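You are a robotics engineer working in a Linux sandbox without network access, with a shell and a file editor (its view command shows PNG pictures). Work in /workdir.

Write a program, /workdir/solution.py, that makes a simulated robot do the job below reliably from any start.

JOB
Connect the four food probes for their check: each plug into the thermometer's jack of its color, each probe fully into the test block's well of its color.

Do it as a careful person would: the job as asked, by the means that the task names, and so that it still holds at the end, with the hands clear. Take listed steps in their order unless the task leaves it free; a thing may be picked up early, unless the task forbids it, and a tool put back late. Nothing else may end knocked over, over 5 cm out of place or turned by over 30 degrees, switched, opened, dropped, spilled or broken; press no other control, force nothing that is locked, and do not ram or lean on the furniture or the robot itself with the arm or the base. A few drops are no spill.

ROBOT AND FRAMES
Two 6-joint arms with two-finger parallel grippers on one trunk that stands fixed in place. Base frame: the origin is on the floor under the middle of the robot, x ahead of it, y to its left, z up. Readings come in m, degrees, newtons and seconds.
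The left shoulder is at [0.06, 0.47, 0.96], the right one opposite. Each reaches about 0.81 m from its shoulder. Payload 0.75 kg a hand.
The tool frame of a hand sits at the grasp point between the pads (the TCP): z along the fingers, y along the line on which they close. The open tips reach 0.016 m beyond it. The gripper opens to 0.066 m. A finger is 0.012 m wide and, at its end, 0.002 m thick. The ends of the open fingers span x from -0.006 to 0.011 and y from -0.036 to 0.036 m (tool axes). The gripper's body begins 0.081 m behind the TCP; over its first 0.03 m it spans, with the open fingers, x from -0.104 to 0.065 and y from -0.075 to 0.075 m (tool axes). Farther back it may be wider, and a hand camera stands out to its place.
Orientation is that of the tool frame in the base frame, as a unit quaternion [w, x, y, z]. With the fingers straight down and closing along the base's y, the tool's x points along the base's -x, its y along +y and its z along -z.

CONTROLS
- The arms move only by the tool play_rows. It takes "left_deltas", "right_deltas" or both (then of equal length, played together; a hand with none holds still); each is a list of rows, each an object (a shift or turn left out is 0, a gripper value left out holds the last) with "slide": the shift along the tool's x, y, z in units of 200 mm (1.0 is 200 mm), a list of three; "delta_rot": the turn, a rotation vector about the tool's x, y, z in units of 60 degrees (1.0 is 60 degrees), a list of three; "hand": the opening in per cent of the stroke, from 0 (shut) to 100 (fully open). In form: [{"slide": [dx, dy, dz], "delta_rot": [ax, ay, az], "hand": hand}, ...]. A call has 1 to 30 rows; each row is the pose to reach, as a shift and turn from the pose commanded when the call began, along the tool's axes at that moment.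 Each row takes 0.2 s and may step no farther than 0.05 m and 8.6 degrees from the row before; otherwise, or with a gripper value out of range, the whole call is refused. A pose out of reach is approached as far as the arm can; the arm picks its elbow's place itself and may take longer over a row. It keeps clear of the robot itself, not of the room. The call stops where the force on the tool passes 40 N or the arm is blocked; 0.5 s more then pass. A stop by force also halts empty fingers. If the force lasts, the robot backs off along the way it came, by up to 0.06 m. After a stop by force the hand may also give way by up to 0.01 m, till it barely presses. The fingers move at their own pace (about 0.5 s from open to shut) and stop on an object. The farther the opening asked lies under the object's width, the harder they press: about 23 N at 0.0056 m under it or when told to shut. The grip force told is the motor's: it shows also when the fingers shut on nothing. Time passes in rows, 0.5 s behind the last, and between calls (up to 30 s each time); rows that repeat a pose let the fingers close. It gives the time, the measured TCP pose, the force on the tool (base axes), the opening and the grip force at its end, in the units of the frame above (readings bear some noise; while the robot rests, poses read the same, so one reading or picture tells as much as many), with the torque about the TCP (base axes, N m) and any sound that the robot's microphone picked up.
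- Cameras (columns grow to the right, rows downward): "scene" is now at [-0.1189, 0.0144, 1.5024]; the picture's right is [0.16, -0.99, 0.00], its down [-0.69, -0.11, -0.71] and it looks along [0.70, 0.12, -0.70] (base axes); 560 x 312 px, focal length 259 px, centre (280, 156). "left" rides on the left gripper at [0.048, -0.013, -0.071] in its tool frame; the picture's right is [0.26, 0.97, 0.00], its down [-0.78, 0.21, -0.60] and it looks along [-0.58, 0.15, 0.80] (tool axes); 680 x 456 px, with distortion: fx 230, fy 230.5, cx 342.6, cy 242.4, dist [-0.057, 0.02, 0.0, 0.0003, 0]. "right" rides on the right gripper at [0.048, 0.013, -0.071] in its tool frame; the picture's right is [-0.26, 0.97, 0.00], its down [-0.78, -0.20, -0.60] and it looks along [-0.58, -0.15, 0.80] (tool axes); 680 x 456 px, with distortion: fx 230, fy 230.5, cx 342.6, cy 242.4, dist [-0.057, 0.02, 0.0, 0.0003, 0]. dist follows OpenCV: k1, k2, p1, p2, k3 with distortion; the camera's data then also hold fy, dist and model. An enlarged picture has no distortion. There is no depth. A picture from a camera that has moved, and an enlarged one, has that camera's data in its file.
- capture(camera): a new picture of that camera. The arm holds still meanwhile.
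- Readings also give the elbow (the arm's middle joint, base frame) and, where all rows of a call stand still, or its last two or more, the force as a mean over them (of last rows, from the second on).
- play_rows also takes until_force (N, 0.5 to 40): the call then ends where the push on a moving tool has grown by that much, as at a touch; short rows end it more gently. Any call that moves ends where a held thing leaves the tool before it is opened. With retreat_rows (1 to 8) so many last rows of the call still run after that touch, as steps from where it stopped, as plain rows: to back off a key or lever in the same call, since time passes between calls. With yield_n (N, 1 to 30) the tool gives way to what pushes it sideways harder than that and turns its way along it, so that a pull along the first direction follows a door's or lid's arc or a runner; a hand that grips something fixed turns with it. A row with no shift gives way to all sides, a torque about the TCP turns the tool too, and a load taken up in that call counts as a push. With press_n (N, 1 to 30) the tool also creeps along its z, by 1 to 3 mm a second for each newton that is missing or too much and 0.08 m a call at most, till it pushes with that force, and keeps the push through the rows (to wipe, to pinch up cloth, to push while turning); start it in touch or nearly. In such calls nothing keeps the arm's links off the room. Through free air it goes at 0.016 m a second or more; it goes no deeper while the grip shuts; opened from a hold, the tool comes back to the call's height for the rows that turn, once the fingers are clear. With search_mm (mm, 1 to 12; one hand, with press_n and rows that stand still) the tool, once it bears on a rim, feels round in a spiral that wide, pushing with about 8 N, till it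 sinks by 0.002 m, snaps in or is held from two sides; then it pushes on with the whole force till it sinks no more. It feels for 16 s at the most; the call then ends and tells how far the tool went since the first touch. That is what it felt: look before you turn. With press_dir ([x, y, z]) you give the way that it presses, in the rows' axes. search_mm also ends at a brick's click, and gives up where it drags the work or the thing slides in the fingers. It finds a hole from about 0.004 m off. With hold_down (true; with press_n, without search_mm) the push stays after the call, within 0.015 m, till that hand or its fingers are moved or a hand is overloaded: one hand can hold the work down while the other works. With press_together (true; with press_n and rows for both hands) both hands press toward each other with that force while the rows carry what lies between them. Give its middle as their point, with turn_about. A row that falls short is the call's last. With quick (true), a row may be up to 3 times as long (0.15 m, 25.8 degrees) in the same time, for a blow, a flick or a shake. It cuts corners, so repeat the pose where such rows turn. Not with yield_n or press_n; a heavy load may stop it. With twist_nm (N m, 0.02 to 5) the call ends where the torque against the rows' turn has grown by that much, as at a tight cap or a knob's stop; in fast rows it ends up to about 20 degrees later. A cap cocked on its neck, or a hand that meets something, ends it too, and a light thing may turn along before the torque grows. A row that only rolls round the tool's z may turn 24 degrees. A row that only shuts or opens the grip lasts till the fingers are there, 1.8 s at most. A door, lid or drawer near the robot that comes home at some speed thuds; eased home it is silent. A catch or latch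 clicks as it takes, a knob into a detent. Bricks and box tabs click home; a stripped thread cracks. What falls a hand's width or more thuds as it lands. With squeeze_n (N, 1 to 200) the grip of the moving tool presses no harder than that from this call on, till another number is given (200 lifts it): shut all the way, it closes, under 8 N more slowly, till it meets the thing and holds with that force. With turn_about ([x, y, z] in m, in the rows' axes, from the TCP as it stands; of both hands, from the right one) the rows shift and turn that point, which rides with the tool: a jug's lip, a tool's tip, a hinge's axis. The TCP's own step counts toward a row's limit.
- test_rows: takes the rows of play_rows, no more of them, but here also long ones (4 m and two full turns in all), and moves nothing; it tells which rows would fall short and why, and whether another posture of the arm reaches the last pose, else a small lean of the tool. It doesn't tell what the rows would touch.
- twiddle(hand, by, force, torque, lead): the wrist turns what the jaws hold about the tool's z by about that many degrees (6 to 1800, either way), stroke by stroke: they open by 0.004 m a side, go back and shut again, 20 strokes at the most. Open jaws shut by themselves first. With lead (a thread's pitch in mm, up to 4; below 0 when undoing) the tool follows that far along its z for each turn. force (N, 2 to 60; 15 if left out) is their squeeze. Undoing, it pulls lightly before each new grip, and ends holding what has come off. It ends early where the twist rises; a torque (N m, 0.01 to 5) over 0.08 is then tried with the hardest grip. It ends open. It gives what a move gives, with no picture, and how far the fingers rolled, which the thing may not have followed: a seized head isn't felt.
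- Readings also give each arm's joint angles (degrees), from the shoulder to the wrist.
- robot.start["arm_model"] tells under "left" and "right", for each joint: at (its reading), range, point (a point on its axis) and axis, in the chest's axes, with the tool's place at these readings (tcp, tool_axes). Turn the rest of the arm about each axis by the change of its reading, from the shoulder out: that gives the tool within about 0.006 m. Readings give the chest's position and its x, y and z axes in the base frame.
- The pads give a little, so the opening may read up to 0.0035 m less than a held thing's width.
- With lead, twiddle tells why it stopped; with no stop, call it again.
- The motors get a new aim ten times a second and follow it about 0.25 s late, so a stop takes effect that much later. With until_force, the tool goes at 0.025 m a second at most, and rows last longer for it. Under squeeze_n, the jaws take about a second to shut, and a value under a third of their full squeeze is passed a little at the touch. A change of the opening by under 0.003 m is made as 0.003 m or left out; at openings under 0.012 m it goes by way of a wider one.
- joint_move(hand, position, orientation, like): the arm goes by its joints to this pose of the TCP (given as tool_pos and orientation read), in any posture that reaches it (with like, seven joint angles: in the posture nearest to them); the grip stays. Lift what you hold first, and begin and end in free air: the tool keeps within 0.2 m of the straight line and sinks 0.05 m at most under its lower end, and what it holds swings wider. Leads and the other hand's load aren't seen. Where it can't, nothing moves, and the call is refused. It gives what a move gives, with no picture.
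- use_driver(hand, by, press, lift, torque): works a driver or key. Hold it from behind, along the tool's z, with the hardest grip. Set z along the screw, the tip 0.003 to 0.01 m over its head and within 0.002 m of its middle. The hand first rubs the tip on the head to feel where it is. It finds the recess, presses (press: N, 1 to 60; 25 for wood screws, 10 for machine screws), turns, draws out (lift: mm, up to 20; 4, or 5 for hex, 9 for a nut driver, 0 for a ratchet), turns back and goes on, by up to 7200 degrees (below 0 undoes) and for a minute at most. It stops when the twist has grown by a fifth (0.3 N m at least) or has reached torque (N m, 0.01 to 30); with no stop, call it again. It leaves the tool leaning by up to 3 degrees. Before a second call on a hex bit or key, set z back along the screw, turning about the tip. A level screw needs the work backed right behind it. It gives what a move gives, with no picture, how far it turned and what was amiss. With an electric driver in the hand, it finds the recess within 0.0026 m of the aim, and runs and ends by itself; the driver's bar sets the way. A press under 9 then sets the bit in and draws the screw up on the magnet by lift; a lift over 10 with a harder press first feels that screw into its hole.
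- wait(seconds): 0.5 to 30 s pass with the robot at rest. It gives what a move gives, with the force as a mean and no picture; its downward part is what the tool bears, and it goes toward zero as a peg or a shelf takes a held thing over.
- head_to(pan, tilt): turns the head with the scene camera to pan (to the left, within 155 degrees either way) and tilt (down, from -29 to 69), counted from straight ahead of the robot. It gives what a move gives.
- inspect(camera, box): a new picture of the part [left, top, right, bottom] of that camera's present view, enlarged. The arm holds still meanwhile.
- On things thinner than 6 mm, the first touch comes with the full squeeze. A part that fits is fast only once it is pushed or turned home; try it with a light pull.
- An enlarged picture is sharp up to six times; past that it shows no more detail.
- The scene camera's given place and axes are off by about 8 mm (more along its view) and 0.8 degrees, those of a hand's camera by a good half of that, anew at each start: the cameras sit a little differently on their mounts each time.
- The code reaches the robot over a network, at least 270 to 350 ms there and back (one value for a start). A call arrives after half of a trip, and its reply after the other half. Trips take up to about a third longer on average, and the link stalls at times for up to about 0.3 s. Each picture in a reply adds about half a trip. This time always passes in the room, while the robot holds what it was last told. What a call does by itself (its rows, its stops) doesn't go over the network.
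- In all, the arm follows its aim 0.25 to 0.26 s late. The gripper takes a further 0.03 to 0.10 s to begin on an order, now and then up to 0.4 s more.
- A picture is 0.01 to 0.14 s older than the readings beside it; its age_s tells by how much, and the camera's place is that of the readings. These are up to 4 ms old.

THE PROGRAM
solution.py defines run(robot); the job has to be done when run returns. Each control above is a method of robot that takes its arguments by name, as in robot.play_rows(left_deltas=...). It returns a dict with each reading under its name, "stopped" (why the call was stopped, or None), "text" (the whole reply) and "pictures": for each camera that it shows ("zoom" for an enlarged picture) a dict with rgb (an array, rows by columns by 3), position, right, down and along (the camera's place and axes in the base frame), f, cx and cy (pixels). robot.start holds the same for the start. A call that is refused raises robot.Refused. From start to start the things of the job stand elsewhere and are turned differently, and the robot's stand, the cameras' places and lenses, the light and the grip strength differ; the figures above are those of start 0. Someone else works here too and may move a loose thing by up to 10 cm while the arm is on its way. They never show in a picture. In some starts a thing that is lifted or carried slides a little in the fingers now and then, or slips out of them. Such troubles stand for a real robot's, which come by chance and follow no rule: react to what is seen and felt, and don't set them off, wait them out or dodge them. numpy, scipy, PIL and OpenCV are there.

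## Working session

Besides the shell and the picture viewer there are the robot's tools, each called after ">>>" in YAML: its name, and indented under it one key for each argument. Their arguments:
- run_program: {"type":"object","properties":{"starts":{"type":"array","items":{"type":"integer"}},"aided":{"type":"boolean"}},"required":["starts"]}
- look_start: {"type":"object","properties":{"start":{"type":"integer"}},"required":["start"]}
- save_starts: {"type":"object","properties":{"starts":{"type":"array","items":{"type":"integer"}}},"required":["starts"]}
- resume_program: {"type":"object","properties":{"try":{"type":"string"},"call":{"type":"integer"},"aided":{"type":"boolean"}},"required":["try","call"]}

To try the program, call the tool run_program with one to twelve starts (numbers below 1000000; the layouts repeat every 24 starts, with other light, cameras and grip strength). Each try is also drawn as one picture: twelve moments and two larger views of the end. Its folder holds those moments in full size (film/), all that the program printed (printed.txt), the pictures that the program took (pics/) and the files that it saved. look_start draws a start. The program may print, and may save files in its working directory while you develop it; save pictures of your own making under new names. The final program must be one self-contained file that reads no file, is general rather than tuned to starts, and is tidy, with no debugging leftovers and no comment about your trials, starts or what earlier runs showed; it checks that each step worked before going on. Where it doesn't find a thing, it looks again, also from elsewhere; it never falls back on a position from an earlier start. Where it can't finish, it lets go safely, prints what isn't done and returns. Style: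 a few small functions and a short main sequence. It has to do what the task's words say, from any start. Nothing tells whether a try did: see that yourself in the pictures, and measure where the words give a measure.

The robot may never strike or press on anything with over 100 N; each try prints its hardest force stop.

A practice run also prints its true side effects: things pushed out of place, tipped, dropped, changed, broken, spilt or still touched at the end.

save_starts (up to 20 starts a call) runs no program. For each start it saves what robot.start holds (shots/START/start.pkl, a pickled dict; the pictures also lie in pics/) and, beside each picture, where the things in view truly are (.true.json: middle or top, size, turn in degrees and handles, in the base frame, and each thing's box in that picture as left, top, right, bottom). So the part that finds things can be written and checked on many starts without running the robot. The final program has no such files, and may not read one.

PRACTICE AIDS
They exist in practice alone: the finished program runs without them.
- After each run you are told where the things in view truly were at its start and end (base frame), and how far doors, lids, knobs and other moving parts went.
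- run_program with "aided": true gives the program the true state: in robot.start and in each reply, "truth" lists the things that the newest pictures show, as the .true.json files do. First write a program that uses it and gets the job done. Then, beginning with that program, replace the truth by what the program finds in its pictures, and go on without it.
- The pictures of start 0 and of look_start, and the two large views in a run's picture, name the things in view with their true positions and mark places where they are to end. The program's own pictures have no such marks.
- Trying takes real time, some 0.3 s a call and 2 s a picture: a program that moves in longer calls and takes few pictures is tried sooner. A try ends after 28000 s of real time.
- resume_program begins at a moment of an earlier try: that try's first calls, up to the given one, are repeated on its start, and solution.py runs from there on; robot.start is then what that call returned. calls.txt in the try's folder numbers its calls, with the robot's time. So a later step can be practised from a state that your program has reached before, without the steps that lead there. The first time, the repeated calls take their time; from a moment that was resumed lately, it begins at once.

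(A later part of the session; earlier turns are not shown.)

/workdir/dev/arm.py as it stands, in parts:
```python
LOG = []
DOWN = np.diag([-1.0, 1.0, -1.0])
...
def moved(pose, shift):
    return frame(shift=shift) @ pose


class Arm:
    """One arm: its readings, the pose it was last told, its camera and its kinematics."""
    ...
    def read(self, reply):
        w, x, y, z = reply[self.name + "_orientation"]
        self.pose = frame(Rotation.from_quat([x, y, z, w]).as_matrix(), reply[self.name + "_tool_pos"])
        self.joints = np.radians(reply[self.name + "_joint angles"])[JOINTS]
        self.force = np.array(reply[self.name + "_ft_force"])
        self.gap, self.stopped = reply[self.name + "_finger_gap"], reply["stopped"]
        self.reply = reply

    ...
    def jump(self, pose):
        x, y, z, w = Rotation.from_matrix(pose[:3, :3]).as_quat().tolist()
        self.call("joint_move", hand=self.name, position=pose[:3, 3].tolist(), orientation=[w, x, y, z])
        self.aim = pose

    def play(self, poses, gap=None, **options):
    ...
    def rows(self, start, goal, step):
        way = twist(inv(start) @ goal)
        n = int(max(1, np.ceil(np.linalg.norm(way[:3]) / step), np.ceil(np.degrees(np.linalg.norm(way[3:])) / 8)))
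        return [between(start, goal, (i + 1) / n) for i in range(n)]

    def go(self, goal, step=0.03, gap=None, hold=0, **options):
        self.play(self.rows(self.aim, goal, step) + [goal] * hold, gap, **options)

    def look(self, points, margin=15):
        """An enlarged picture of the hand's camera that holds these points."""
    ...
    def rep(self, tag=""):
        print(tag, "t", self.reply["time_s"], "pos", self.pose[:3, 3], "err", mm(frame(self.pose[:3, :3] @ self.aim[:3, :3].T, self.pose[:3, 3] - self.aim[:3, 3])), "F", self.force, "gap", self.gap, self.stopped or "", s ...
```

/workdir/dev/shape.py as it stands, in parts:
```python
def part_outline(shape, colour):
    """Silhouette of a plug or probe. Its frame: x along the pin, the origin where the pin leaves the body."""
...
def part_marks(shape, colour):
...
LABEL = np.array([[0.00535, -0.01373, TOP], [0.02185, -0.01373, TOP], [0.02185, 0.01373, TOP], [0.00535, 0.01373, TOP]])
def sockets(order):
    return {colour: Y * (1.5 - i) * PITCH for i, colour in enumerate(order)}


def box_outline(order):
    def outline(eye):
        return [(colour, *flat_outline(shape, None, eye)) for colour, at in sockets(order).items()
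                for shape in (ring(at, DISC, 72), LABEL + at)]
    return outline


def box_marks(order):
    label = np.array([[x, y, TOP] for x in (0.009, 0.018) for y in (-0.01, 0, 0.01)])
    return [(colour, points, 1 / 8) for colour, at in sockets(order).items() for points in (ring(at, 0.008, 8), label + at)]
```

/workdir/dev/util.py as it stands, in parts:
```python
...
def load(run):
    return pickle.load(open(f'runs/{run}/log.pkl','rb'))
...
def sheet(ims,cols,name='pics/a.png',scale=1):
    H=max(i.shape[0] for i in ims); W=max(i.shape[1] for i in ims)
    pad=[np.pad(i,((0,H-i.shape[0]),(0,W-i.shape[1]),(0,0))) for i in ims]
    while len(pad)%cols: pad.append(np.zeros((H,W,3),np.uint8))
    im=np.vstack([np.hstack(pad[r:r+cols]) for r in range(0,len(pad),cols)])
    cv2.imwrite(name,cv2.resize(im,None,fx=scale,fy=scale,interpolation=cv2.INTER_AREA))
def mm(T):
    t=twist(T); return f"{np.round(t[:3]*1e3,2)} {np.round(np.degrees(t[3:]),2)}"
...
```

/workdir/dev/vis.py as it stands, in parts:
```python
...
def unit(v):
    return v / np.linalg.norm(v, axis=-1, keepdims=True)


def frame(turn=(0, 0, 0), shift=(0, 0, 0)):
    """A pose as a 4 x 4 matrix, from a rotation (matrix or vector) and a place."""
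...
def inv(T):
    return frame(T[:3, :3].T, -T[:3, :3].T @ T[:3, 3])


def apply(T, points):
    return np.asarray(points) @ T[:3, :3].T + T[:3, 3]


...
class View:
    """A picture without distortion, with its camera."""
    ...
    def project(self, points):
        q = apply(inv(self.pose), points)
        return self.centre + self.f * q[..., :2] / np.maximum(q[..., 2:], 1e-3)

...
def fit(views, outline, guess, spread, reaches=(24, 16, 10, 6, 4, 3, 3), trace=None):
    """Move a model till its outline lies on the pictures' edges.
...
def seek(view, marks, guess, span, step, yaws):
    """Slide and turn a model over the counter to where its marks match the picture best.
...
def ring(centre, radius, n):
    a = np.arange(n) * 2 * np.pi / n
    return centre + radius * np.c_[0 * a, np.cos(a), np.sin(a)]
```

```bash
cd /workdir; cat > dev/e6.py <<'EOF'
ORD={'bench thermometer':('red','yellow','green','blue'),'test block':('green','red','blue','yellow')}
SH={'plug':(.028,.013,.0018,.014,.0017,.0015),'probe':(.050,.014,.0017,.045,.0017,.0017)}
def tag(t,**k): LOG[-1][2].update(tag=t,**k)
def held(S,col,socket=None):
    def outline(eye):
        (_,p,o),(_,n,m)=part_outline(S,col)(eye)
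        k=o[:,1]*np.sign(eye[1])<.6
        out=[(col,p[k],o[k])]
        if socket is not None:
            q,e=apply(inv(socket),n),apply(inv(socket),eye)
            r=np.linalg.norm((q+(e-q)*(q[:,:1]/(q[:,:1]-e[0])))[:,1:],axis=1)
            k=(r>.004)&(r<.011); out.append((col,n[k],-m[k]))
        return out
    return outline
def best(v,outline,guess,spread,col,depths,**k):
    u=unit(guess[:3,3]-v.eye)
    return max((fit([v],outline,moved(guess,u*d),spread,**k) for d in depths),key=lambda x:x[1][col])
def job(robot,a,kind,box,col,pitch,back,T,offsets):
    print('=====',kind,col,pitch,back)
    S=SH[kind]; body=lambda e:part_outline(S,col)(e)[:1]
    ext=np.array([[x,y,z] for x in (-S[0]-.008,S[3]) for y in (-.008,.008) for z in (-.008,.008)])
    at=frame(shift=sockets(ORD[box])[col])
    def trueS(): t=T[box]; return frame([0,0,np.radians(t['yaw']+90)],t['centre'])@frame(shift=[-0.039,0,0.002])@at
    def truth(): return np.round((apply(inv(trueS()),T[col+' '+kind]['centre'])+X*(S[0]+S[3]+.008)/2)*1e3,1),T[box]['centre'][:2],T[box]['yaw']
    B=trueS()
    c=np.array(T[col+' '+kind]['centre']); ends=np.array(T[col+' lead']['corners'])
    e=ends[np.argmin(np.linalg.norm(ends-c,axis=1))]; d=c-e
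    P=frame([0,0,np.arctan2(d[1],d[0])],e)@frame(shift=[S[0]+.008,0,0])
    G=frame(frame(-Y*np.radians(pitch))[:3,:3]@DOWN,[-back,0,0])@frame(shift=-Z*.0105)
    a.jump(moved(P@G,Z*.07)); a.go(moved(P@G,Z*.03),gap=.035)
    v=a.look(apply(P,ext),40); P,sc=seek(v,part_marks(S,col),P,.02,.0015,range(-10,11,5)); P,sh=fit([v],body,P,[.02]*3+[.1]*3); tag('part',fit=P)
    P=frame([0,0,np.arctan2(P[1,0],P[0,0])],P[:3,3])
    a.go(moved(P@G,Z*.02)); 
    for k in range(5):
        z=a.pose[2,3]; a.go(moved(a.aim,-Z*.008),step=.004); a.rep('down')
        if k>1 and z-a.pose[2,3]<.003: break
    a.go(moved(a.aim,Z*.004),gap=0,hold=3); H=inv(a.pose)@P
    a.go(moved(a.aim,Z*.07))
    v=a.look(apply(a.pose@H,ext),30); P,sc=seek(v,part_marks(S,col),a.pose@H,.008,.001,[0]); P,sh=best(v,held(S,col),P,[.01]*3+[.01,.05,.01],col,(-.008,-.004,0,.004,.008)); tag('held',fit=P)
    H=inv(a.pose)@P; print('H',mm(G@H),round(sh[col],2),a.gap)
    sext=np.vstack([ring(np.zeros(3),.016,8),LABEL])
    marks=[(c,p-at[:3,3],w) for c,p,w in box_marks(ORD[box]) if c==col]
    bo=lambda eye:[(c,p-at[:3,3],o) for c,p,o in box_outline(ORD[box])(eye+at[:3,3])]
    tipc=X*S[3]
    def goal(off,dy,dz):
        eye=(inv(H)@a.mount)[:3,3]; u=unit(tipc-eye)
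        return B@frame(shift=-tipc-u*off/u[0]+[0,dy,dz])@inv(H),B[:3,:3]@u
    def see(first=False,inhand=True,pin=False):
        nonlocal B,H
        v=a.look(np.vstack([apply(a.pose@H,ext),apply(B,sext)]),40 if first else 10)
        T.update({t['name']:t for t in LOG[-1][2]['truth']})
        if first: B,sc=seek(v,marks,B,.025,.0015,[0])
        B,shb=best(v,bo,B,[.01]*3+[.05]*3,col,(-.008,0,.008))
        P=a.pose@H; P1,sh=best(v,held(S,col,inv(P)@B if pin else None),P,[.003]*3+[.01,.03,.01],col,(-.002,0,.002),reaches=(16,10,6,4,3,3))
        if inhand: H=inv(a.pose)@P1
        tag('servo',fit=P1,box=B,col=col,kind=kind)
        tip=inv(B)@a.pose@H@frame(shift=tipc); w=B[:3,:3].T@unit(apply(a.pose@H,tipc)-v.eye); hit=tip[:3,3]-w*tip[0,3]/w[0]
        print('  tip',mm(tip),'hit',np.round(hit[1:]*1e3,1),'slip',np.round((apply(inv(P)@P1,tipc)-tipc)*1e3,1),round(shb[col],2),round(sh[col],2),'true',*truth())
        return tip,hit
    lag=np.eye(4)
    def approach(off,dy,dz):
        nonlocal lag
        want,u=goal(off,dy,dz); A=lag@want; bk=moved(A,-u*.03)
        a.play(a.rows(a.aim,bk,.03)+[bk]+a.rows(bk,A,.006)); lag=A@inv(a.pose); return u
    a.go(moved(goal(.022,0,-.008)[0],Z*.03-X*.03))
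    approach(.022,0,-.008); see(True); approach(.012,0,-.006); see(pin=kind=='probe'); approach(.010,0,-.006); see(pin=kind=='probe')
    ax=lambda:(inv(a.aim)[:3,:3]@B[:3,0]).tolist()
    def told(): print('   >',[l[:260] for l in a.reply['text'].split('\n') if not l.startswith(('left_','right_','left j','right j','chest','head'))],'F',a.force)
    for i,(dy,dz) in enumerate(offsets):
        for it in range(3):
            u=approach(.005,dy,dz); tip,hit=see(inhand=False)
            if np.linalg.norm(hit[1:]-[dy,dz])<.0005: break
        a.go(moved(a.aim,u/u[0]*(-tip[0,3])),step=.002,hold=1)
        a.go(a.aim,hold=4,press_n=8,press_dir=ax(),search_mm=4); told(); a.aim=a.pose
        see(inhand=False)
        if i<len(offsets)-1:
            a.go(moved(a.aim,-B[:3,0]*(.02+max(0,truth()[0][0])/1e3)),step=.004); see()
    if truth()[0][0]>4:
        for f in (15,25,25):
            a.go(a.aim,hold=14,press_n=f,press_dir=ax(),yield_n=3); told(); a.aim=a.pose; see(inhand=False)
    a.go(a.aim,gap=.025,hold=3); a.go(moved(a.aim,Z*.10-X*.04))
    r=robot.inspect(camera='scene',box=[200,100,400,212]); LOG.append(('capture',{},r,None)); T.update({t['name']:t for t in r['truth']})
    print('after',truth())
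def run(robot):
  try:
    T={t['name']:t for t in robot.start['truth']}
    L,R=Arm(robot,'left'),Arm(robot,'right')
    job(robot,R,'probe','test block','red',5,.03,T,[(0,0),(.002,0),(0,.002),(-.001,-.002),(0,0)])
    R.jump(frame(DOWN,[.25,-.52,1.15]))
    job(robot,L,'plug','bench thermometer','green',5,.019,T,[(0,0),(.002,0),(0,.002),(-.001,-.002),(0,0)])
  finally:
    pickle.dump(LOG,open('log.pkl','wb'))
EOF
cat dev/vis.py dev/shape.py dev/util.py dev/arm.py dev/e6.py > solution.py
```

```text
(no output)
```

>>> run_program:
  starts: [0]
  aided: true

```text
start 0: the program ran to its end; ended at 296 s after 150 calls; force stops 2, the hardest at 46 N; side effects: none; picture: runs/011_start0/film.png
truly, at the start (base frame, m): yellow lead middle [0.309, 0.043, 0.913]; yellow plug middle [0.301, 0.293, 0.916], turned -69.0 degrees; yellow probe middle [0.32, -0.233, 0.917], turned -148.0 degrees; blue lead middle [0.347, 0.079, 0.913]; blue plug middle [0.337, 0.329, 0.916], turned -79.0 degrees; blue probe middle [0.359, -0.197, 0.917], turned -151.0 degrees; red lead middle [0.405, 0.003, 0.913]; red plug middle [0.398, 0.252, 0.916], turned -42.0 degrees; red probe middle [0.397, -0.271, 0.917], turned -102.0 degrees; green lead middle [0.393, 0.153, 0.914]; green plug middle [0.371, 0.402, 0.916], turned -119.0 degrees; green probe middle [0.419, -0.121, 0.917], turned -85.0 degrees; bench thermometer middle [0.5, 0.2, 0.938], turned -91.0 degrees; test block middle [0.511, -0.074, 0.938], turned -87.0 degrees; measuring jug middle [0.675, 0.04, 0.982], turned 20.0 degrees
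truly, at the end (base frame, m): yellow lead middle [0.309, 0.043, 0.913]; yellow plug middle [0.301, 0.293, 0.916], turned -65.0 degrees; yellow probe middle [0.32, -0.233, 0.917], turned -151.0 degrees; blue lead middle [0.348, 0.079, 0.913]; blue plug middle [0.337, 0.329, 0.916], turned -75.0 degrees; blue probe middle [0.359, -0.197, 0.917], turned -138.0 degrees; red lead middle [0.431, 0.04, 0.917]; red plug middle [0.402, 0.253, 0.916], turned 17.0 degrees; red probe middle [0.472, -0.066, 0.94], turned -86.0 degrees; green lead middle [0.427, 0.158, 0.914]; green plug middle [0.373, 0.399, 0.916], turned -24.0 degrees; green probe middle [0.431, -0.103, 0.917], turned -113.0 degrees; test block middle [0.519, -0.081, 0.938], turned -86.0 degrees; bench thermometer middle [0.524, 0.191, 0.938], turned -90.0 degrees; pomegranate middle [0.65, -0.095, 0.954], turned -90.0 degrees; pomegranate middle [0.735, -0.135, 0.955], turned -20.0 degrees
.1 1.3] 0.15 0.15 true [-81.4 226.6 -24. ] [0.522, 0.193] -89.0
  tip [-4.4  -1.62 -2.88] [0.48 0.37 0.55] hit [-1.  -6.7] slip [-1.4 -0.2  1.5] 1.0 0.0 true [-81.4 226.6 -24. ] [0.522, 0.193] -89.0
  tip [-4.48 -0.84  7.09] [ 0.01 -0.09  0.41] hit [-0.2  3.2] slip [ 1.4 -1.5  1.1] 1.0 0.07 true [-81.4 226.6 -24. ] [0.522, 0.193] -89.0
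  tip [-5.12 -1.05  6.19] [-0.39  0.01 -0.01] hit [-0.4  1.8] slip [0.3 0.1 3.3] 1.0 0.06 true [-81.4 226.6 -24. ] [0.522, 0.193] -89.0
   > ['time_s: 239.6', 'the left tool went since the first touch: [0.0023, -0.0088, 0.0048]', 'stops so far: 2, the hardest at 46 N'] F [-18.4   8.3  -2.3]
  tip [ 13.5  -13.11   6.68] [ 1.29  1.52 -0.09] hit [-15.1  18.9] slip [-1.4  0.7 -1.1] 0.77 0.07 true [-87. 225. -24.] [0.524, 0.192] -90.0
  tip [ 7.3  -1.47 -0.49] [1.66 0.58 0.95] hit [-2.8  6.4] slip [-3.9  0.  -0.8] 1.0 0.07 true [-87. 225. -24.] [0.524, 0.192] -90.0
  tip [10.69  8.65  7.23] [-0.02 -1.38  0.65] hit [ 7.1 16.7] slip [ 0.2 -4.4  2.8] 0.61 0.09 true [-87. 225. -24.] [0.524, 0.192] -90.0
  tip [-4.17  1.54  0.32] [0.25 0.03 0.65] hit [ 2.2 -3.6] slip [-1.3 -0.2  1.5] 0.97 0.0 true [-87. 225. -24.] [0.524, 0.192] -90.0
  tip [-4.35 -2.55  3.21] [-0.19 -0.07 -0.35] hit [-2.  -0.8] slip [-1.3 -0.2  1.5] 1.0 0.0 true [-87. 225. -24.] [0.524, 0.192] -90.0
   > ['time_s: 267.2', 'the left tool went since the first touch: [0.0024, -0.0053, 0.0118]', 'stops so far: 2, the hardest at 46 N'] F [-18.4   3.5  -5.3]
  tip [ 10.89 -10.3   12.49] [ 0.95  1.46 -1.54] hit [-11.7  23. ] slip [-1.8 -1.7 -1.8] 0.88 0.07 true [-87. 225. -24.] [0.524, 0.192] -90.0
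  tip [ 9.62  1.83 11.22] [ 1.4   0.23 -1.23] hit [ 1. 20.] slip [-0.6 -3.8  1.7] 0.7 0.17 true [-87. 225. -24.] [0.524, 0.192] -90.0
  tip [ 1.86 13.38  2.96] [ 0.38  0.26 -0.13] hit [13.2  4.7] slip [-1.3 -0.1  1.5] 0.43 0.0 true [-87. 225. -24.] [0.524, 0.192] -90.0
  tip [-6.13  0.72  4.5 ] [0.18 0.05 0.06] hit [ 1.2 -1.1] slip [-1.3 -0.1  1.5] 0.83 0.0 true [-87. 225. -24.] [0.524, 0.192] -90.0
  tip [-4.91 -1.    4.  ] [-0.11 -0.14  0.17] hit [-0.6 -0.4] slip [-1.3 -0.1  1.5] 0.87 0.0 true [-87. 225. -24.] [0.524, 0.192] -90.0
   > ['time_s: 291.4', 'the left tool went since the first touch: [-0.0001, -0.0104, 0.0013]', 'stops so far: 2, the hardest at 46 N'] F [-13.5   6.4  -1.1]
  tip [  7.55 -12.46   2.4 ] [-0.45  1.18  0.49] hit [-13.1   9.6] slip [0.6 1.3 0.8] 0.97 0.06 true [-87. 226. -24.] [0.524, 0.191] -90.0
after (array([-87., 226., -24.]), [0.524, 0.191], -90.0)
```

```bash
cd /workdir; cut -c1-230 runs/011_start0/printed.txt | head -56
```

```text
===== probe red 5 0.03
down t 6.7 pos [ 0.394  -0.2417  0.9335] err [-0.21 -0.75 -1.1 ] [-0.1   0.3   0.11] F [0.2 0.6 1.5] gap 0.035  
down t 8.2 pos [ 0.3946 -0.2416  0.9271] err [ 0.39 -0.65  0.5 ] [-0.02  0.22  0.12] F [-0.5  0.2  9.6] gap 0.0346  
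down t 9.5 pos [ 0.3951 -0.2416  0.9267] err [ 0.89 -0.65  8.1 ] [ 0.12 -0.44 -0.02] F [-3.9 -2.4 19.6] gap 0.0334  
H [ 2.58 -2.32 -3.07] [-1.09 -0.13  0.29] 0.92 0.013
  tip [-23.7   -1.    -3.77] [-3.94  1.98  1.94] hit [ -4. -19.] slip [ 0.  -0.3 -0.4] 0.7 0.85 true [-24.9  -3.9   0. ] [0.511, -0.074] -87.0
  tip [-12.67   0.6    0.71] [0.33 0.8  0.4 ] hit [-0.7 -7. ] slip [-0.4 -0.1 -0.5] 0.66 0.85 true [-13.7  -0.5   2. ] [0.511, -0.074] -87.0
  tip [-9.29  1.34  0.01] [ 0.6  -0.    0.33] hit [ 0.4 -5.4] slip [-0.   0.1 -0.2] 0.67 0.85 true [-10.7   0.3   1. ] [0.511, -0.074] -87.0
  tip [-4.68  1.19  3.38] [ 0.22 -0.14  0.14] hit [0.7 0.7] slip [ 0.1 -0.2  0.4] 0.67 0.79 true [-5.6  1.1  4. ] [0.511, -0.074] -87.0
  tip [-5.1   0.45  2.71] [ 0.04  0.07 -0.18] hit [-0.1 -0.3] slip [ 0.  -0.2  0.3] 0.65 0.82 true [-5.6  1.1  4. ] [0.511, -0.074] -87.0
   > ['time_s: 42.0', 'the right tool went since the first touch: [0.0083, 0.0009, -0.0005]', 'stopped in row 5 (right hand): it sank and bears again, or is held from two sides; the commanded pose is now the measured one'] F [-1.4
  tip [25.75  0.86 -2.81] [-0.11  1.76  0.11] hit [ 3.8 13.3] slip [-0.4 -0.8  2.2] 0.65 0.76 true [25.1  0.3  0. ] [0.511, -0.074] -88.0
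  tip [-14.65   3.78  -6.66] [-0.91  0.29 -1.94] hit [  1.6 -15.4] slip [-1.3  0.5  5.6] 0.79 0.73 true [-14.2   4.4  -7. ] [0.509, -0.074] -86.0
  tip [-3.77  2.26 15.61] [ 1.01 -1.22 -0.31] hit [ 1.9 13.5] slip [ 0.2 -0.2  0.4] 0.63 0.8 true [-3.4  1.6 14. ] [0.509, -0.074] -86.0
  tip [-4.32  4.95  3.75] [ 0.32 -0.32  0.28] hit [4.5 1.2] slip [ 0.2 -0.2  0.4] 0.79 0.8 true [-3.2  3.6  3. ] [0.509, -0.074] -86.0
  tip [-5.32  1.98  3.09] [-0.27  0.1  -0.27] hit [ 1.4 -0.1] slip [ 0.4 -0.3  0.6] 0.7 0.82 true [-4.4  1.7  3. ] [0.509, -0.074] -86.0
   > ['time_s: 69.1', 'the right tool went since the first touch: [0.007, 0.0019, 0.0019]', 'stopped in row 5 (right hand): it sank and bears again, or is held from two sides; the commanded pose is now the measured one'] F [0.6 2.
  tip [-0.    5.6  -0.91] [0.05 1.83 5.81] hit [ 5.6 -0.9] slip [-0.4 -1.2  2. ] 0.89 0.79 true [0.8 0.6 1. ] [0.513, -0.072] -89.0
  tip [-18.92   3.96  -8.91] [-0.57  0.38  5.3 ] hit [  3.5 -20.8] slip [-0.2 -1.2  1.9] 0.99 0.87 true [-18.2  -0.1  -8. ] [0.513, -0.072] -89.0
  tip [-3.44 -0.49  5.35] [ 0.23 -0.13 -0.26] hit [-0.9  3.2] slip [0.  0.  0.7] 0.66 0.77 true [-3.2  0.6  6. ] [0.513, -0.072] -89.0
  tip [-4.08  0.75  5.2 ] [ 0.08 -0.04 -0.27] hit [0.3 2.7] slip [0.1 0.1 0.8] 0.69 0.77 true [-3.2  1.6  5. ] [0.513, -0.072] -89.0
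  tip [-5.51  0.52  5.37] [-0.03  0.03  0.11] hit [-0.1  1.9] slip [0.1 0.1 0.7] 0.69 0.77 true [-5.2  0.7  6. ] [0.513, -0.072] -89.0
   > ['time_s: 92.3', 'the right tool went since the first touch: [0.0092, -0.0025, 0.004]', 'stopped in row 5 (right hand): it sank and bears again, or is held from two sides; the commanded pose is now the measured one'] F [3.8 3
  tip [0.35 1.59 3.16] [-0.22  2.31  5.69] hit [1.6 3.4] slip [-0.2  0.4 -1. ] 0.75 0.87 true [-0.1 -3.2  5. ] [0.521, -0.071] -92.0
  tip [-18.37   1.85  -6.48] [-0.65  3.08  6.53] hit [  1.7 -19.4] slip [-0.2  0.4 -1.2] 0.91 0.87 true [-18.1  -2.8  -3. ] [0.521, -0.071] -92.0
  tip [-4.24 -0.65  3.46] [ 0.12 -0.27 -0.29] hit [-1.1  0.8] slip [0.1 0.2 0.4] 0.63 0.77 true [-4.2  0.7  4. ] [0.521, -0.071] -92.0
  tip [-4.8   0.32  1.37] [ 0.19 -0.2  -0.17] hit [-0.2 -1.6] slip [0.1 0.2 0.3] 0.68 0.74 true [-5.2  0.7  2. ] [0.521, -0.071] -92.0
  tip [-5.24 -0.65  1.14] [-0.1  -0.03 -0.26] hit [-1.3 -2.2] slip [0.1 0.3 0.5] 0.64 0.76 true [-5.2  0.7  2. ] [0.521, -0.071] -92.0
   > ['time_s: 112.4', 'the right tool went since the first touch: [0.0162, -0.0024, 0.0011]', 'stopped in row 5 (right hand): it sank and bears again, or is held from two sides; the commanded pose is now the measured one'] F [5.1
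  tip [17.61  0.77 -2.33] [ 0.06  1.05 -0.2 ] hit [2.8 9.3] slip [ 0.1 -0.8  1.3] 0.71 0.78 true [17.8  1.5 -1. ] [0.521, -0.071] -92.0
  tip [ 10.02 -11.36  -1.7 ] [1.31 2.91 0.72] hit [-10.5   4.9] slip [-1.   2.2 -1. ] 0.13 0.67 true [14.8  1.3 -1. ] [0.508, -0.074] -89.0
  tip [-1.43 14.51  1.13] [-1.34 -0.53 -2.9 ] hit [14.3  0.3] slip [ 1.8 -1.8 -0.3] 0.95 0.77 true [ 1.1 16.6 -1. ] [0.506, -0.074] -89.0
  tip [-4.14 -1.47  1.4 ] [-0.4  -0.29 -0.43] hit [-2. -1.] slip [ 1.7 -2.  -0.2] 0.55 0.76 true [-2.2 -2.4  0. ] [0.506, -0.074] -89.0
  tip [-4.02  1.01  3.39] [ 0.45 -0.1   0.45] hit [0.6 1. ] slip [ 1.8 -2.  -0.1] 0.62 0.8 true [-2.2 -0.4  2. ] [0.506, -0.074] -89.0
   > ['time_s: 134.3', 'the right tool went since the first touch: [0.0066, 0.0037, 0.0005]', 'stopped in row 5 (right hand): it sank and bears again, or is held from two sides; the commanded pose is now the measured one'] F [ 0.2
  tip [16.77  3.64  0.07] [0.63 0.87 2.16] hit [ 4.8 10.2] slip [ 1.9 -3.2 -0.3] 0.71 0.8 true [18.8 -0.5 -1. ] [0.51, -0.072] -92.0
   > ['time_s: 139.3'] F [-13.9  -5.6   5.4]
  tip [24.88  6.52 -1.77] [0.12 2.91 3.32] hit [ 7.9 14.5] slip [ 1.2 -0.2 -0.9] 0.77 0.37 true [26.1 -0.4  0. ] [0.519, -0.068] -94.0
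   > ['time_s: 144.0', 'right hand out of reach, approached as far as the arm can: row 14 (row 14: the arm is stretched; short by 0.0 m and 0.0 degrees)', 'heard: snap'] F [-21.   -4.7   5.5]
  tip [59.83 10.61 -7.38] [1.55 0.67 5.34] hit [10.8 28.6] slip [-4.5  0.5  3. ] 0.4 0.25 true [44.5  0.   0. ] [0.524, -0.067] -90.0
   > ['time_s: 145.9', 'right hand out of reach, approached as far as the arm can: row 1 (row 1: the arm is stretched; short by 0.0 m and 0.0 degrees)'] F [-17.1   0.1   3.4]
  tip [46.12  8.9  -3.28] [1.16 5.6  3.76] hit [10.7 30.1] slip [ 1.8 -0.7  0.3] 0.52 0.21 true [44.5  0.   0. ] [0.524, -0.066] -90.0
after (array([45.1, -0.4,  0. ]), [0.521, -0.076], -88.0)
===== plug green 5 0.019
down t 158.6 pos [0.3702 0.3836 0.9399] err [-0.77  0.05 -0.56] [-0.03  0.33  0.06] F [ 0.6 -0.3  1.9] gap 0.035  
down t 159.8 pos [0.3704 0.3837 0.9327] err [-0.57  0.15  0.24] [-0.04  0.33 -0.02] F [-1.1 -0.6  1.2] gap 0.035  
down t 161.3 pos [0.3711 0.3837 0.9269] err [0.13 0.15 2.44] [-0.05  0.01 -0.03] F [-2.8  1.3 15.7] gap 0.0339  
down t 162.7 pos [0.3722 0.384  0.9263] err [1.23 0.45 9.84] [-0.17 -0.71 -0.15] F [-9.   3.3 30.1] gap 0.0322  
H [-13.35  -4.2    7.28] [ 1.16 -0.33 -0.24] 0.02 0.0253
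  tip [-15.5    4.69  22.15] [-1.43  1.2   6.36] hit [7.6 7.2] slip [-1.9 -0.6  3.3] 0.65 0.1 true [-66.5 214.8 -24. ] [0.5, 0.2] -91.0
  tip [-9.69 -1.86  6.09] [-0.36  0.22  0.34] hit [-1.  -2.5] slip [1.8 0.  0.8] 1.0 0.08 true [-66.5 214.8 -24. ] [0.5, 0.2] -91.0
  tip [-8.6   1.96  1.75] [ 0.12  0.19 -0.18] hit [ 3.1 -5.8] slip [ 1.6  3.1 -1.1] 1.0 0.07 true [-66.5 214.8 -24. ] [0.5, 0.2] -91.0
  tip [-5.48 -1.47  4.58] [ 0.15 -0.07 -0.09] hit [-0.8 -0.2] slip [-2.   0.3 -0.9] 1.0 0.06 true [-66.5 214.8 -24. ] [0.5, 0.2] -91.0
  tip [-3.97 -0.46  4.69] [-0.05 -0.13  0.24] hit [0.1 1.2] slip [3.5 0.4 0.9] 1.0 0.07 true [-66.5 214.8 -24. ] [0.5, 0.2] -91.0
  tip [-5.28 -0.63  3.56] [-0.27 -0.05 -0.09] hit [ 0. -1.] slip [-2.6 -0.4  0.9] 1.0 0.07 true [-66.5 214.8 -24. ] [0.5, 0.2] -91.0
   > ['time_s: 195.9', 'the left tool went since the first touch: [0.01, -0.0053, 0.0014]', 'stops so far: 2, the hardest at 46 N', 'stopped in row 5 (left hand): it sank and bears again, or is held from two sides; the commanded p
```

View /workdir/runs/011_start0/film.png

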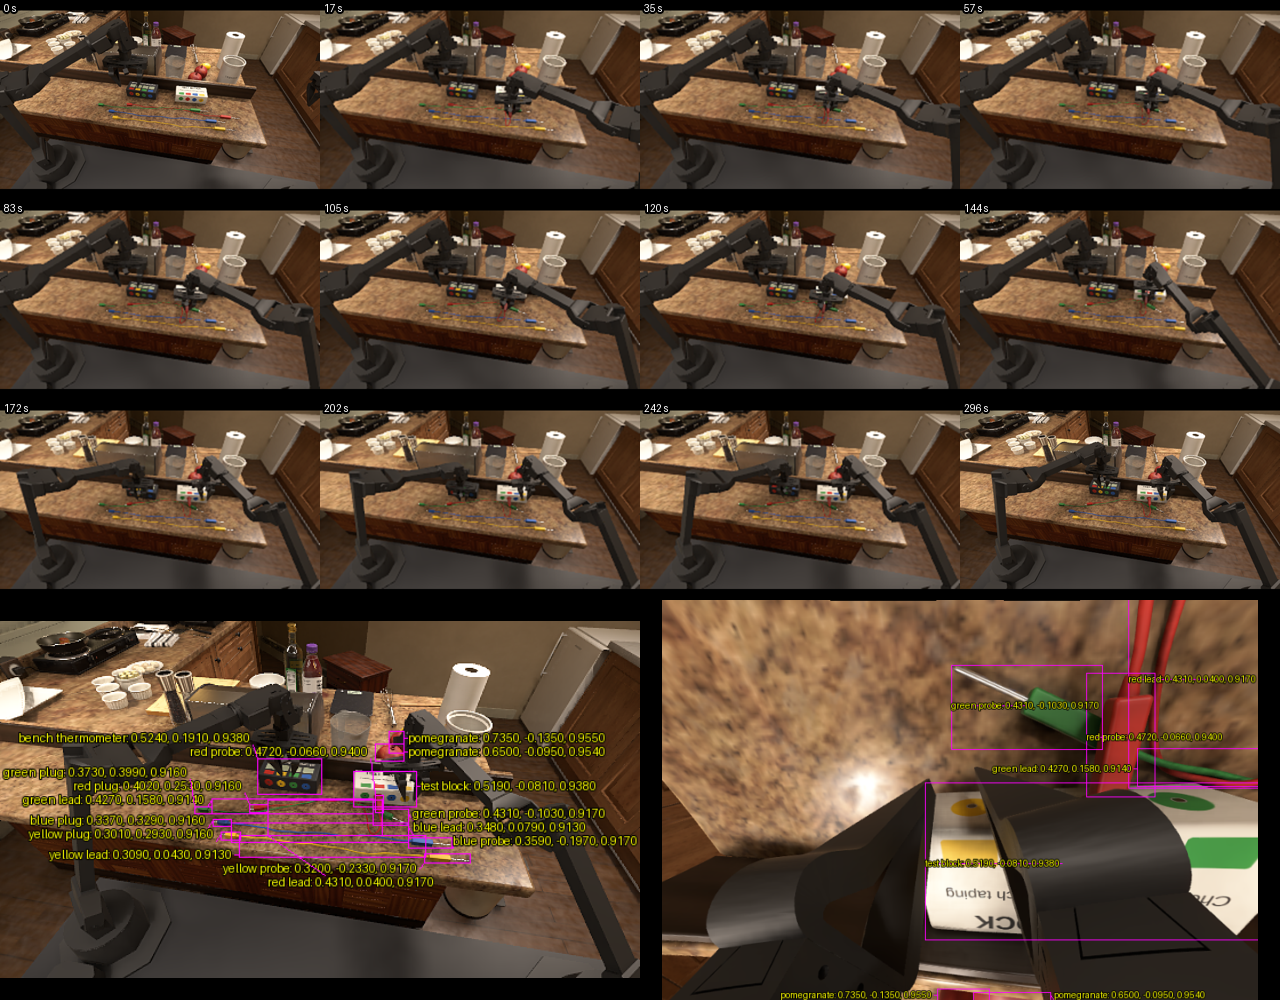

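```bash
cd /workdir; cat > an9.py <<'EOF'
import sys,time
src=''.join(open(f'dev/{n}.py').read() for n in ('vis','shape','util','arm','e5'))
exec(src)
for run in ('009_start0','010_start0','011_start0'):
  for i,(c,arg,r,aim) in enumerate(load(run)):
    t=[l for l in r['text'].split('\n') if not l.startswith(('left_','right_','left j','right j','chest','head pan','time_s'))]
    if 'heard' in r['text'] or (run[:3]=='011' and 130<r.get('time_s',0)<156):
        h='right' if 'right_deltas' in arg or arg.get('hand')=='right' else 'left'
        print(run[:3],i,c,r.get('time_s'),{k:v for k,v in arg.items() if 'deltas' not in k and k!='press_dir'},r.get(h+'_tool_pos'),r.get(h+'_orientation'),r.get(h+'_ft_force'),r.get(h+'_joint angles'),[x[:200] for x in t],[k for k in r if 'heard' in k or 'sound' in k])
EOF
python an9.py
```

```text
010 52 play_rows 79.5 {} [0.4558, 0.1277, 0.9543] [0.18, 0.073, 0.981, 0.012] [-18.5, 10.2, -0.2] [46.4, 24.6, 0.0, 78.3, -16.6, 63.2, 43.5] ['heard: snap'] ['heard']
011 66 play_rows 134.3 {'press_n': 8, 'search_mm': 4} [0.4117, -0.0464, 0.949] [0.041, 0.029, 0.998, 0.032] [0.2, -0.2, 2.1] [50.8, 37.8, 0.0, 54.7, -1.5, 81.7, 54.3] ['the right tool went since the first touch: [0.0066, 0.0037, 0.0005]', 'stopped in row 5 (right hand): it sank and bears again, or is held from two sides; the commanded pose is now the measured one'] []
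011 68 play_rows 139.3 {'press_n': 15, 'yield_n': 3} [0.4302, -0.0389, 0.9493] [0.025, 0.034, 0.999, 0.028] [-13.9, -5.6, 5.4] [49.4, 44.9, 0.0, 41.6, -0.2, 89.3, 53.3] [] []
011 70 play_rows 144.0 {'press_n': 25, 'yield_n': 3} [0.4601, -0.0419, 0.9482] [0.01, 0.004, 1.0, 0.024] [-21.0, -4.7, 5.5] [46.5, 60.0, 0.0, 12.7, 1.2, 104.6, 47.3] ['right hand out of reach, approached as far as the arm can: row 14 (row 14: the arm is stretched; short by 0.0 m and 0.0 degrees)', 'heard: snap'] ['heard']
011 72 play_rows 145.9 {'press_n': 25, 'yield_n': 3} [0.4636, -0.0408, 0.9493] [0.015, 0.003, 0.999, 0.033] [-17.1, 0.1, 3.4] [46.3, 60.3, 0.0, 11.9, 1.5, 103.9, 47.0] ['right hand out of reach, approached as far as the arm can: row 1 (row 1: the arm is stretched; short by 0.0 m and 0.0 degrees)'] []
011 74 play_rows 148.6 {} [0.4715, -0.0449, 0.9502] [0.021, 0.012, 0.999, 0.035] [-13.3, 3.2, -1.7] [45.6, 59.8, 0.0, 12.8, 1.1, 102.8, 47.1] [] []
011 75 play_rows 149.9 {} [0.4726, -0.0534, 0.9693] [0.027, 0.008, 0.999, 0.036] [-5.2, 3.9, -6.1] [45.0, 56.4, 0.0, 15.9, 0.7, 102.7, 46.0] ['right hand out of reach, approached as far as the arm can: row 2 (row 2: the arm is stretched; short by 0.027 m and 0.0 degrees)'] []
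011 77 joint_move 152.4 {'hand': 'right', 'position': [0.25, -0.52, 1.15], 'orientation': [0.0, 0.0, 1.0, 0.0]} [0.4728, -0.1312, 0.9678] [-0.061, -0.073, 0.995, -0.023] [1.1, 1.8, 0.2] [38.7, 48.4, 0.0, 31.7, 1.9, 107.2, 30.6] ['stops so far: 1, the hardest at 40 N', 'stopped (right hand): the force on the tool passed its limit at 40 N (the readings are from after the stop); the commanded pose is now the measured one'] []
011 78 joint_move 154.2 {'hand': 'left', 'position': [0.37, 0.3910848647011496, 0.9964600443299634], 'orientation': [0.030843564597231896, -0.7064337722128919, 0.7064337722128922, 0.03084356459723189]} [0.37, 0.39, 0.9896] [0.024, -0.704, 0.709, 0.039] [3.8, -1.1, 0.6] [17.3, -3.9, 0.0, 108.4, -4.6, 78.3, 107.8] ['stops so far: 1, the hardest at 40 N'] []
011 79 play_rows 155.5 {} [0.3688, 0.3904, 0.9568] [0.027, -0.706, 0.707, 0.033] [0.5, 0.6, 1.6] [17.2, -2.8, 0.0, 113.6, -4.7, 71.1, 108.7] ['stops so far: 1, the hardest at 40 N'] []
```

```bash
cd /workdir; cat > an10.py <<'EOF'
import json,numpy as np
ORD={'plug':('red','yellow','green','blue'),'probe':('green','red','blue','yellow')}
SHO={'L':np.array([.06,.47,.96]),'R':np.array([.06,-.47,.96])}
def wrist(p,yaw,th,ro):
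    th,ro=np.radians([th,ro]); o=.2*np.array([-np.sin(th),np.cos(th)*np.sin(ro),np.cos(th)*np.cos(ro)])
    c,s=np.cos(yaw),np.sin(yaw); return p+np.array([c*o[0]-s*o[1],s*o[0]+c*o[1],o[2]])
for s in range(24):
    T={t['name']:t for t in json.load(open(f'shots/{s}/pics/000_scene.true.json'))['things']}
    px=[t['centre'][0] for n,t in T.items() if n=='measuring jug']
    ledge=px[0]-.112 if px else [x for x in (.513,.563,.613) if x>max(T[b]['centre'][0] for b in('bench thermometer','test block'))+.04][0]
    out=[]
    for kind,box,back in (('plug','bench thermometer',.019),('probe','test block',.03)):
        for i,col in enumerate(ORD[kind]):
            if col+' '+kind not in T: out.append('?'); continue
            c=np.array(T[col+' '+kind]['centre']); c[2]=.926; yaw=np.pi/2*(1 if kind=='plug' else -1)
            c[1]-=np.sin(yaw)*(back-(.011 if kind=='plug' else .0065))
            tgt=np.array([ledge-.078-back,T[box]['centre'][1]+(1.5-i)*.036,.949]); opts=[]
            for h in 'LR':
                for th in range(-10,31,5):
                    dp=np.linalg.norm(wrist(c,yaw,th,0)-SHO[h])
                    if dp>.592: continue
                    ros=[ro for ro in range(-60,61,5) if np.linalg.norm(wrist(tgt,0,th,ro)-SHO[h])<.585]
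                    if ros: ro=min(ros,key=abs); opts.append((abs(ro)+.8*abs(th-5),h,th,ro))
            out.append('%s%3d/%3d'%min(opts)[1:] if opts else '   --   ')
    print('%2d'%s,'gap',[round((ledge-.039-T[b]['centre'][0])*1e3) for b in('bench thermometer','test block')],' | '.join(out))
EOF
python an10.py
```

```text
 0 gap [24, 13] L  5/  0 | L  5/  0 | L  5/  0 | L  5/  0 | R 20/  0 | R 10/  0 | R  5/  0 | R  5/  0
 1 gap [30, 8] L  5/  0 | L  5/  0 | L  5/  0 | L  5/  0 | R  5/  0 | R  5/  0 | R  5/  0 | R  5/  0
 2 gap [28, 26] L  5/  0 | L  5/  0 | L  5/  0 | L 10/  5 | R  5/  0 | R  5/  0 | R  5/  0 | R  5/  0
 3 gap [16, 7] L  5/  0 | L  5/  0 | L  5/  0 | L  5/  0 | R  5/  0 | R  5/  0 | R  5/  0 | R  5/  0
 4 gap [32, 3] L 15/  0 | R 20/  0 | R 25/  0 | L 15/ 30 | R  5/  0 | R  5/  0 | R  5/  0 | R  5/  0
 5 gap [20, 14] L  0/ 25 | L 30/  0 | L 15/ 25 | L 15/ 35 | R  5/  0 | R  5/  0 | R  5/  0 | R  5/  0
 6 gap [25, 22] L  5/  0 | L  5/  0 | L  5/  0 | L  5/  0 | R  5/  0 | R  5/  0 | R  5/  0 | R  5/  0
 7 gap [11, 10] L  5/  0 | L  5/  0 | L 10/  0 | L 20/  0 | R  5/  0 | R  5/  0 | R  5/  0 | R  5/  0
 8 gap [26, 7] L  5/  0 | L  5/  0 | L  5/  0 | L  5/  0 | R  5/  0 | R  5/  0 | R  5/  0 | R  5/  0
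 9 gap [18, 11] L  5/  0 | L 15/  0 | L 25/  0 | L 25/ 10 | R  5/  0 | R  5/  0 | R  5/  0 | R  5/  0
10 gap [29, 26] L  5/  0 | L 10/  0 | L 20/  0 | L 15/ 15 | R  5/  0 | R  5/  0 | R  5/  0 | R  5/  0
11 gap [19, 11] L  5/  0 | L  5/  0 | L  5/  0 | L  5/  0 | R  5/  0 | R  5/  0 | R  5/  0 | R  5/  0
12 gap [29, 14] L  5/  0 | L  5/  0 | L  5/ 10 | L 10/ 15 | R  5/  0 | R  5/  0 | R  5/  0 | R  5/  0
13 gap [13, 13] L  5/ 20 | R 25/  0 | L 20/ 25 | R 30/  0 | R  5/  0 | R  5/  0 | R  5/  0 | R  5/  0
14 gap [18, 19] L  5/  0 | L  5/  0 | L 10/  0 | L 10/ 10 | R  5/  0 | R  5/  0 | R  5/  0 | R  5/  0
15 gap [13, 19] L  5/  0 | L  5/  0 | L 10/  0 | L 10/ 10 | R  5/  0 | R  5/  0 | R  5/  0 | R  5/  0
16 gap [18, 18] L 10/ 20 | L 30/ 10 | L  0/ 50 | R 30/  0 | R  5/  0 | R  5/  0 | R  5/  0 | R  5/  0
17 gap [36, 8] L 10/  0 | R 15/  0 | L 15/ 15 | L 15/ 25 | R  5/  0 | R  5/  0 | R  5/  0 | R  5/  0
18 gap [22, 16] L  5/  0 | L  5/  0 | L 10/  0 | L 20/  0 | R  5/  0 | R  5/  0 | R  5/  0 | R  5/  0
19 gap [20, 22] R 15/  0 | R 15/  0 | R 30/  0 | L 15/ 35 | R  5/  0 | R  5/  0 | R  5/  0 | R  5/  0
20 gap [10, 24] L  5/  0 | L 10/  5 | L 10/ 15 | L 10/ 25 | R  5/  0 | R  5/  0 | R  5/  0 | R  5/  0
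21 gap [9, 13] L  5/  0 | L  5/  0 | L  5/  0 | L  5/  0 | R  5/  0 | R  5/  0 | R  5/  0 | R  5/  0
22 gap [28, 9] L 10/  0 | R 15/  0 | L 15/ 15 | L 15/ 25 | R  5/  0 | R  5/  0 | R  5/  0 | R  5/  0
23 gap [23, 19] L  5/  0 | L  5/  0 | L 10/  0 | L  5/ 15 | R  5/  0 | R  5/  0 | R  5/  0 | R  5/  0
```

```bash
cd /workdir; cat > an11.py <<'EOF'
import sys,time
src=''.join(open(f'dev/{n}.py').read() for n in ('vis','shape','util','arm','e5'))
exec(src)
ims=[];D=[]
for run,st in (('007_start21',21),('007_start1',1)):
  s=pickle.load(open(f'shots/{st}/start.pkl','rb')); gap={}
  for e in load(run):
    c,a,r=e[:3]
    for h in ('left','right'):
        if h+'_finger_gap' in r: gap[h]=r[h+'_finger_gap']
    if r.get('tag')=='fingers':
        h=a['camera']; w,x,y,z=s[h+'_orientation']; pose=frame(Rotation.from_quat([x,y,z,w]).as_matrix(),s[h+'_tool_pos'])
        mount=inv(pose)@View(s['pictures'][h]).pose
        v=View(r['pictures']['zoom']); v.pose=mount; v.eye=mount[:3,3]; D.append((run,h,gap[h],v,a['box']))
        print(run,h,gap[h],a['box'],mm(mount))
        if gap[h]>.06:
            im=np.ascontiguousarray((255*(v.rgb/255)**.7).astype(np.uint8)[:,:,::-1])
            for sd in(-1,1):
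                for p in ([.006,sd*.033,.016],[-.006,sd*.033,.016]): cv2.circle(im,tuple(v.project(np.array(p)).astype(int)),3,(255,0,255),-1)
            ims.append(im)
pickle.dump([(a,b,c,dict(rgb=v.rgb,light=v.light,pose=v.pose,f=v.f,centre=v.centre)) for a,b,c,v,_ in D],open('dev/fingers.pkl','wb'))
sheet(ims[:4],2)
EOF
rm -f pics/a.png; python an11.py
```

```text
007_start21 left 0.066 [np.float64(224.32098265006425), np.float64(137.9032558706948), np.float64(464.32098265006425), np.float64(298.7032558706948)] [ 46.99 -13.51 -70.41] [-31.14 -23.97  72.39]
007_start21 left 0.04 [np.float64(224.3708707301147), np.float64(137.8783491767133), np.float64(464.3708707301147), np.float64(298.6783491767133)] [ 46.99 -13.51 -70.41] [-31.14 -23.97  72.39]
007_start21 left 0.0128 [np.float64(224.42103781874852), np.float64(137.85262453923545), np.float64(464.4210378187485), np.float64(298.6526245392355)] [ 46.99 -13.51 -70.41] [-31.14 -23.97  72.39]
007_start21 right 0.066 [np.float64(226.65014555571736), np.float64(141.4245202452495), np.float64(466.65014555571736), np.float64(302.22452024524955)] [ 49.28  11.4  -70.77] [-25.7  -33.26 100.79]
007_start21 right 0.04 [np.float64(226.55216910483642), np.float64(141.49847214725577), np.float64(466.5521691048364), np.float64(302.2984721472558)] [ 49.28  11.4  -70.77] [-25.7  -33.26 100.79]
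007_start21 right 0.0128 [np.float64(226.49678696004185), np.float64(141.5105620203752), np.float64(466.49678696004185), np.float64(302.3105620203752)] [ 49.28  11.4  -70.77] [-25.7  -33.26 100.79]
007_start1 left 0.066 [np.float64(224.16678295063218), np.float64(140.22338932122386), np.float64(464.1667829506322), np.float64(301.0233893212239)] [ 48.24 -13.55 -70.48] [-31.18 -24.02  72.52]
007_start1 left 0.04 [np.float64(224.05955749119045), np.float64(140.1631850946688), np.float64(464.05955749119045), np.float64(300.9631850946688)] [ 48.24 -13.55 -70.48] [-31.18 -24.02  72.52]
007_start1 left 0.013 [np.float64(224.10927435135392), np.float64(140.1379133763066), np.float64(464.1092743513539), np.float64(300.9379133763066)] [ 48.24 -13.55 -70.48] [-31.18 -24.02  72.52]
007_start1 right 0.066 [np.float64(222.82005031069514), np.float64(142.33998726778506), np.float64(462.82005031069514), np.float64(303.13998726778505)] [ 49.27  13.11 -70.69] [-25.68 -33.33 100.88]
007_start1 right 0.04 [np.float64(222.9040225438107), np.float64(142.42310231236695), np.float64(462.9040225438107), np.float64(303.22310231236696)] [ 49.27  13.11 -70.69] [-25.68 -33.33 100.88]
007_start1 right 0.013 [np.float64(222.7497517052857), np.float64(142.30565006688383), np.float64(462.7497517052857), np.float64(303.10565006688387)] [ 49.27  13.11 -70.69] [-25.68 -33.33 100.88]
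```

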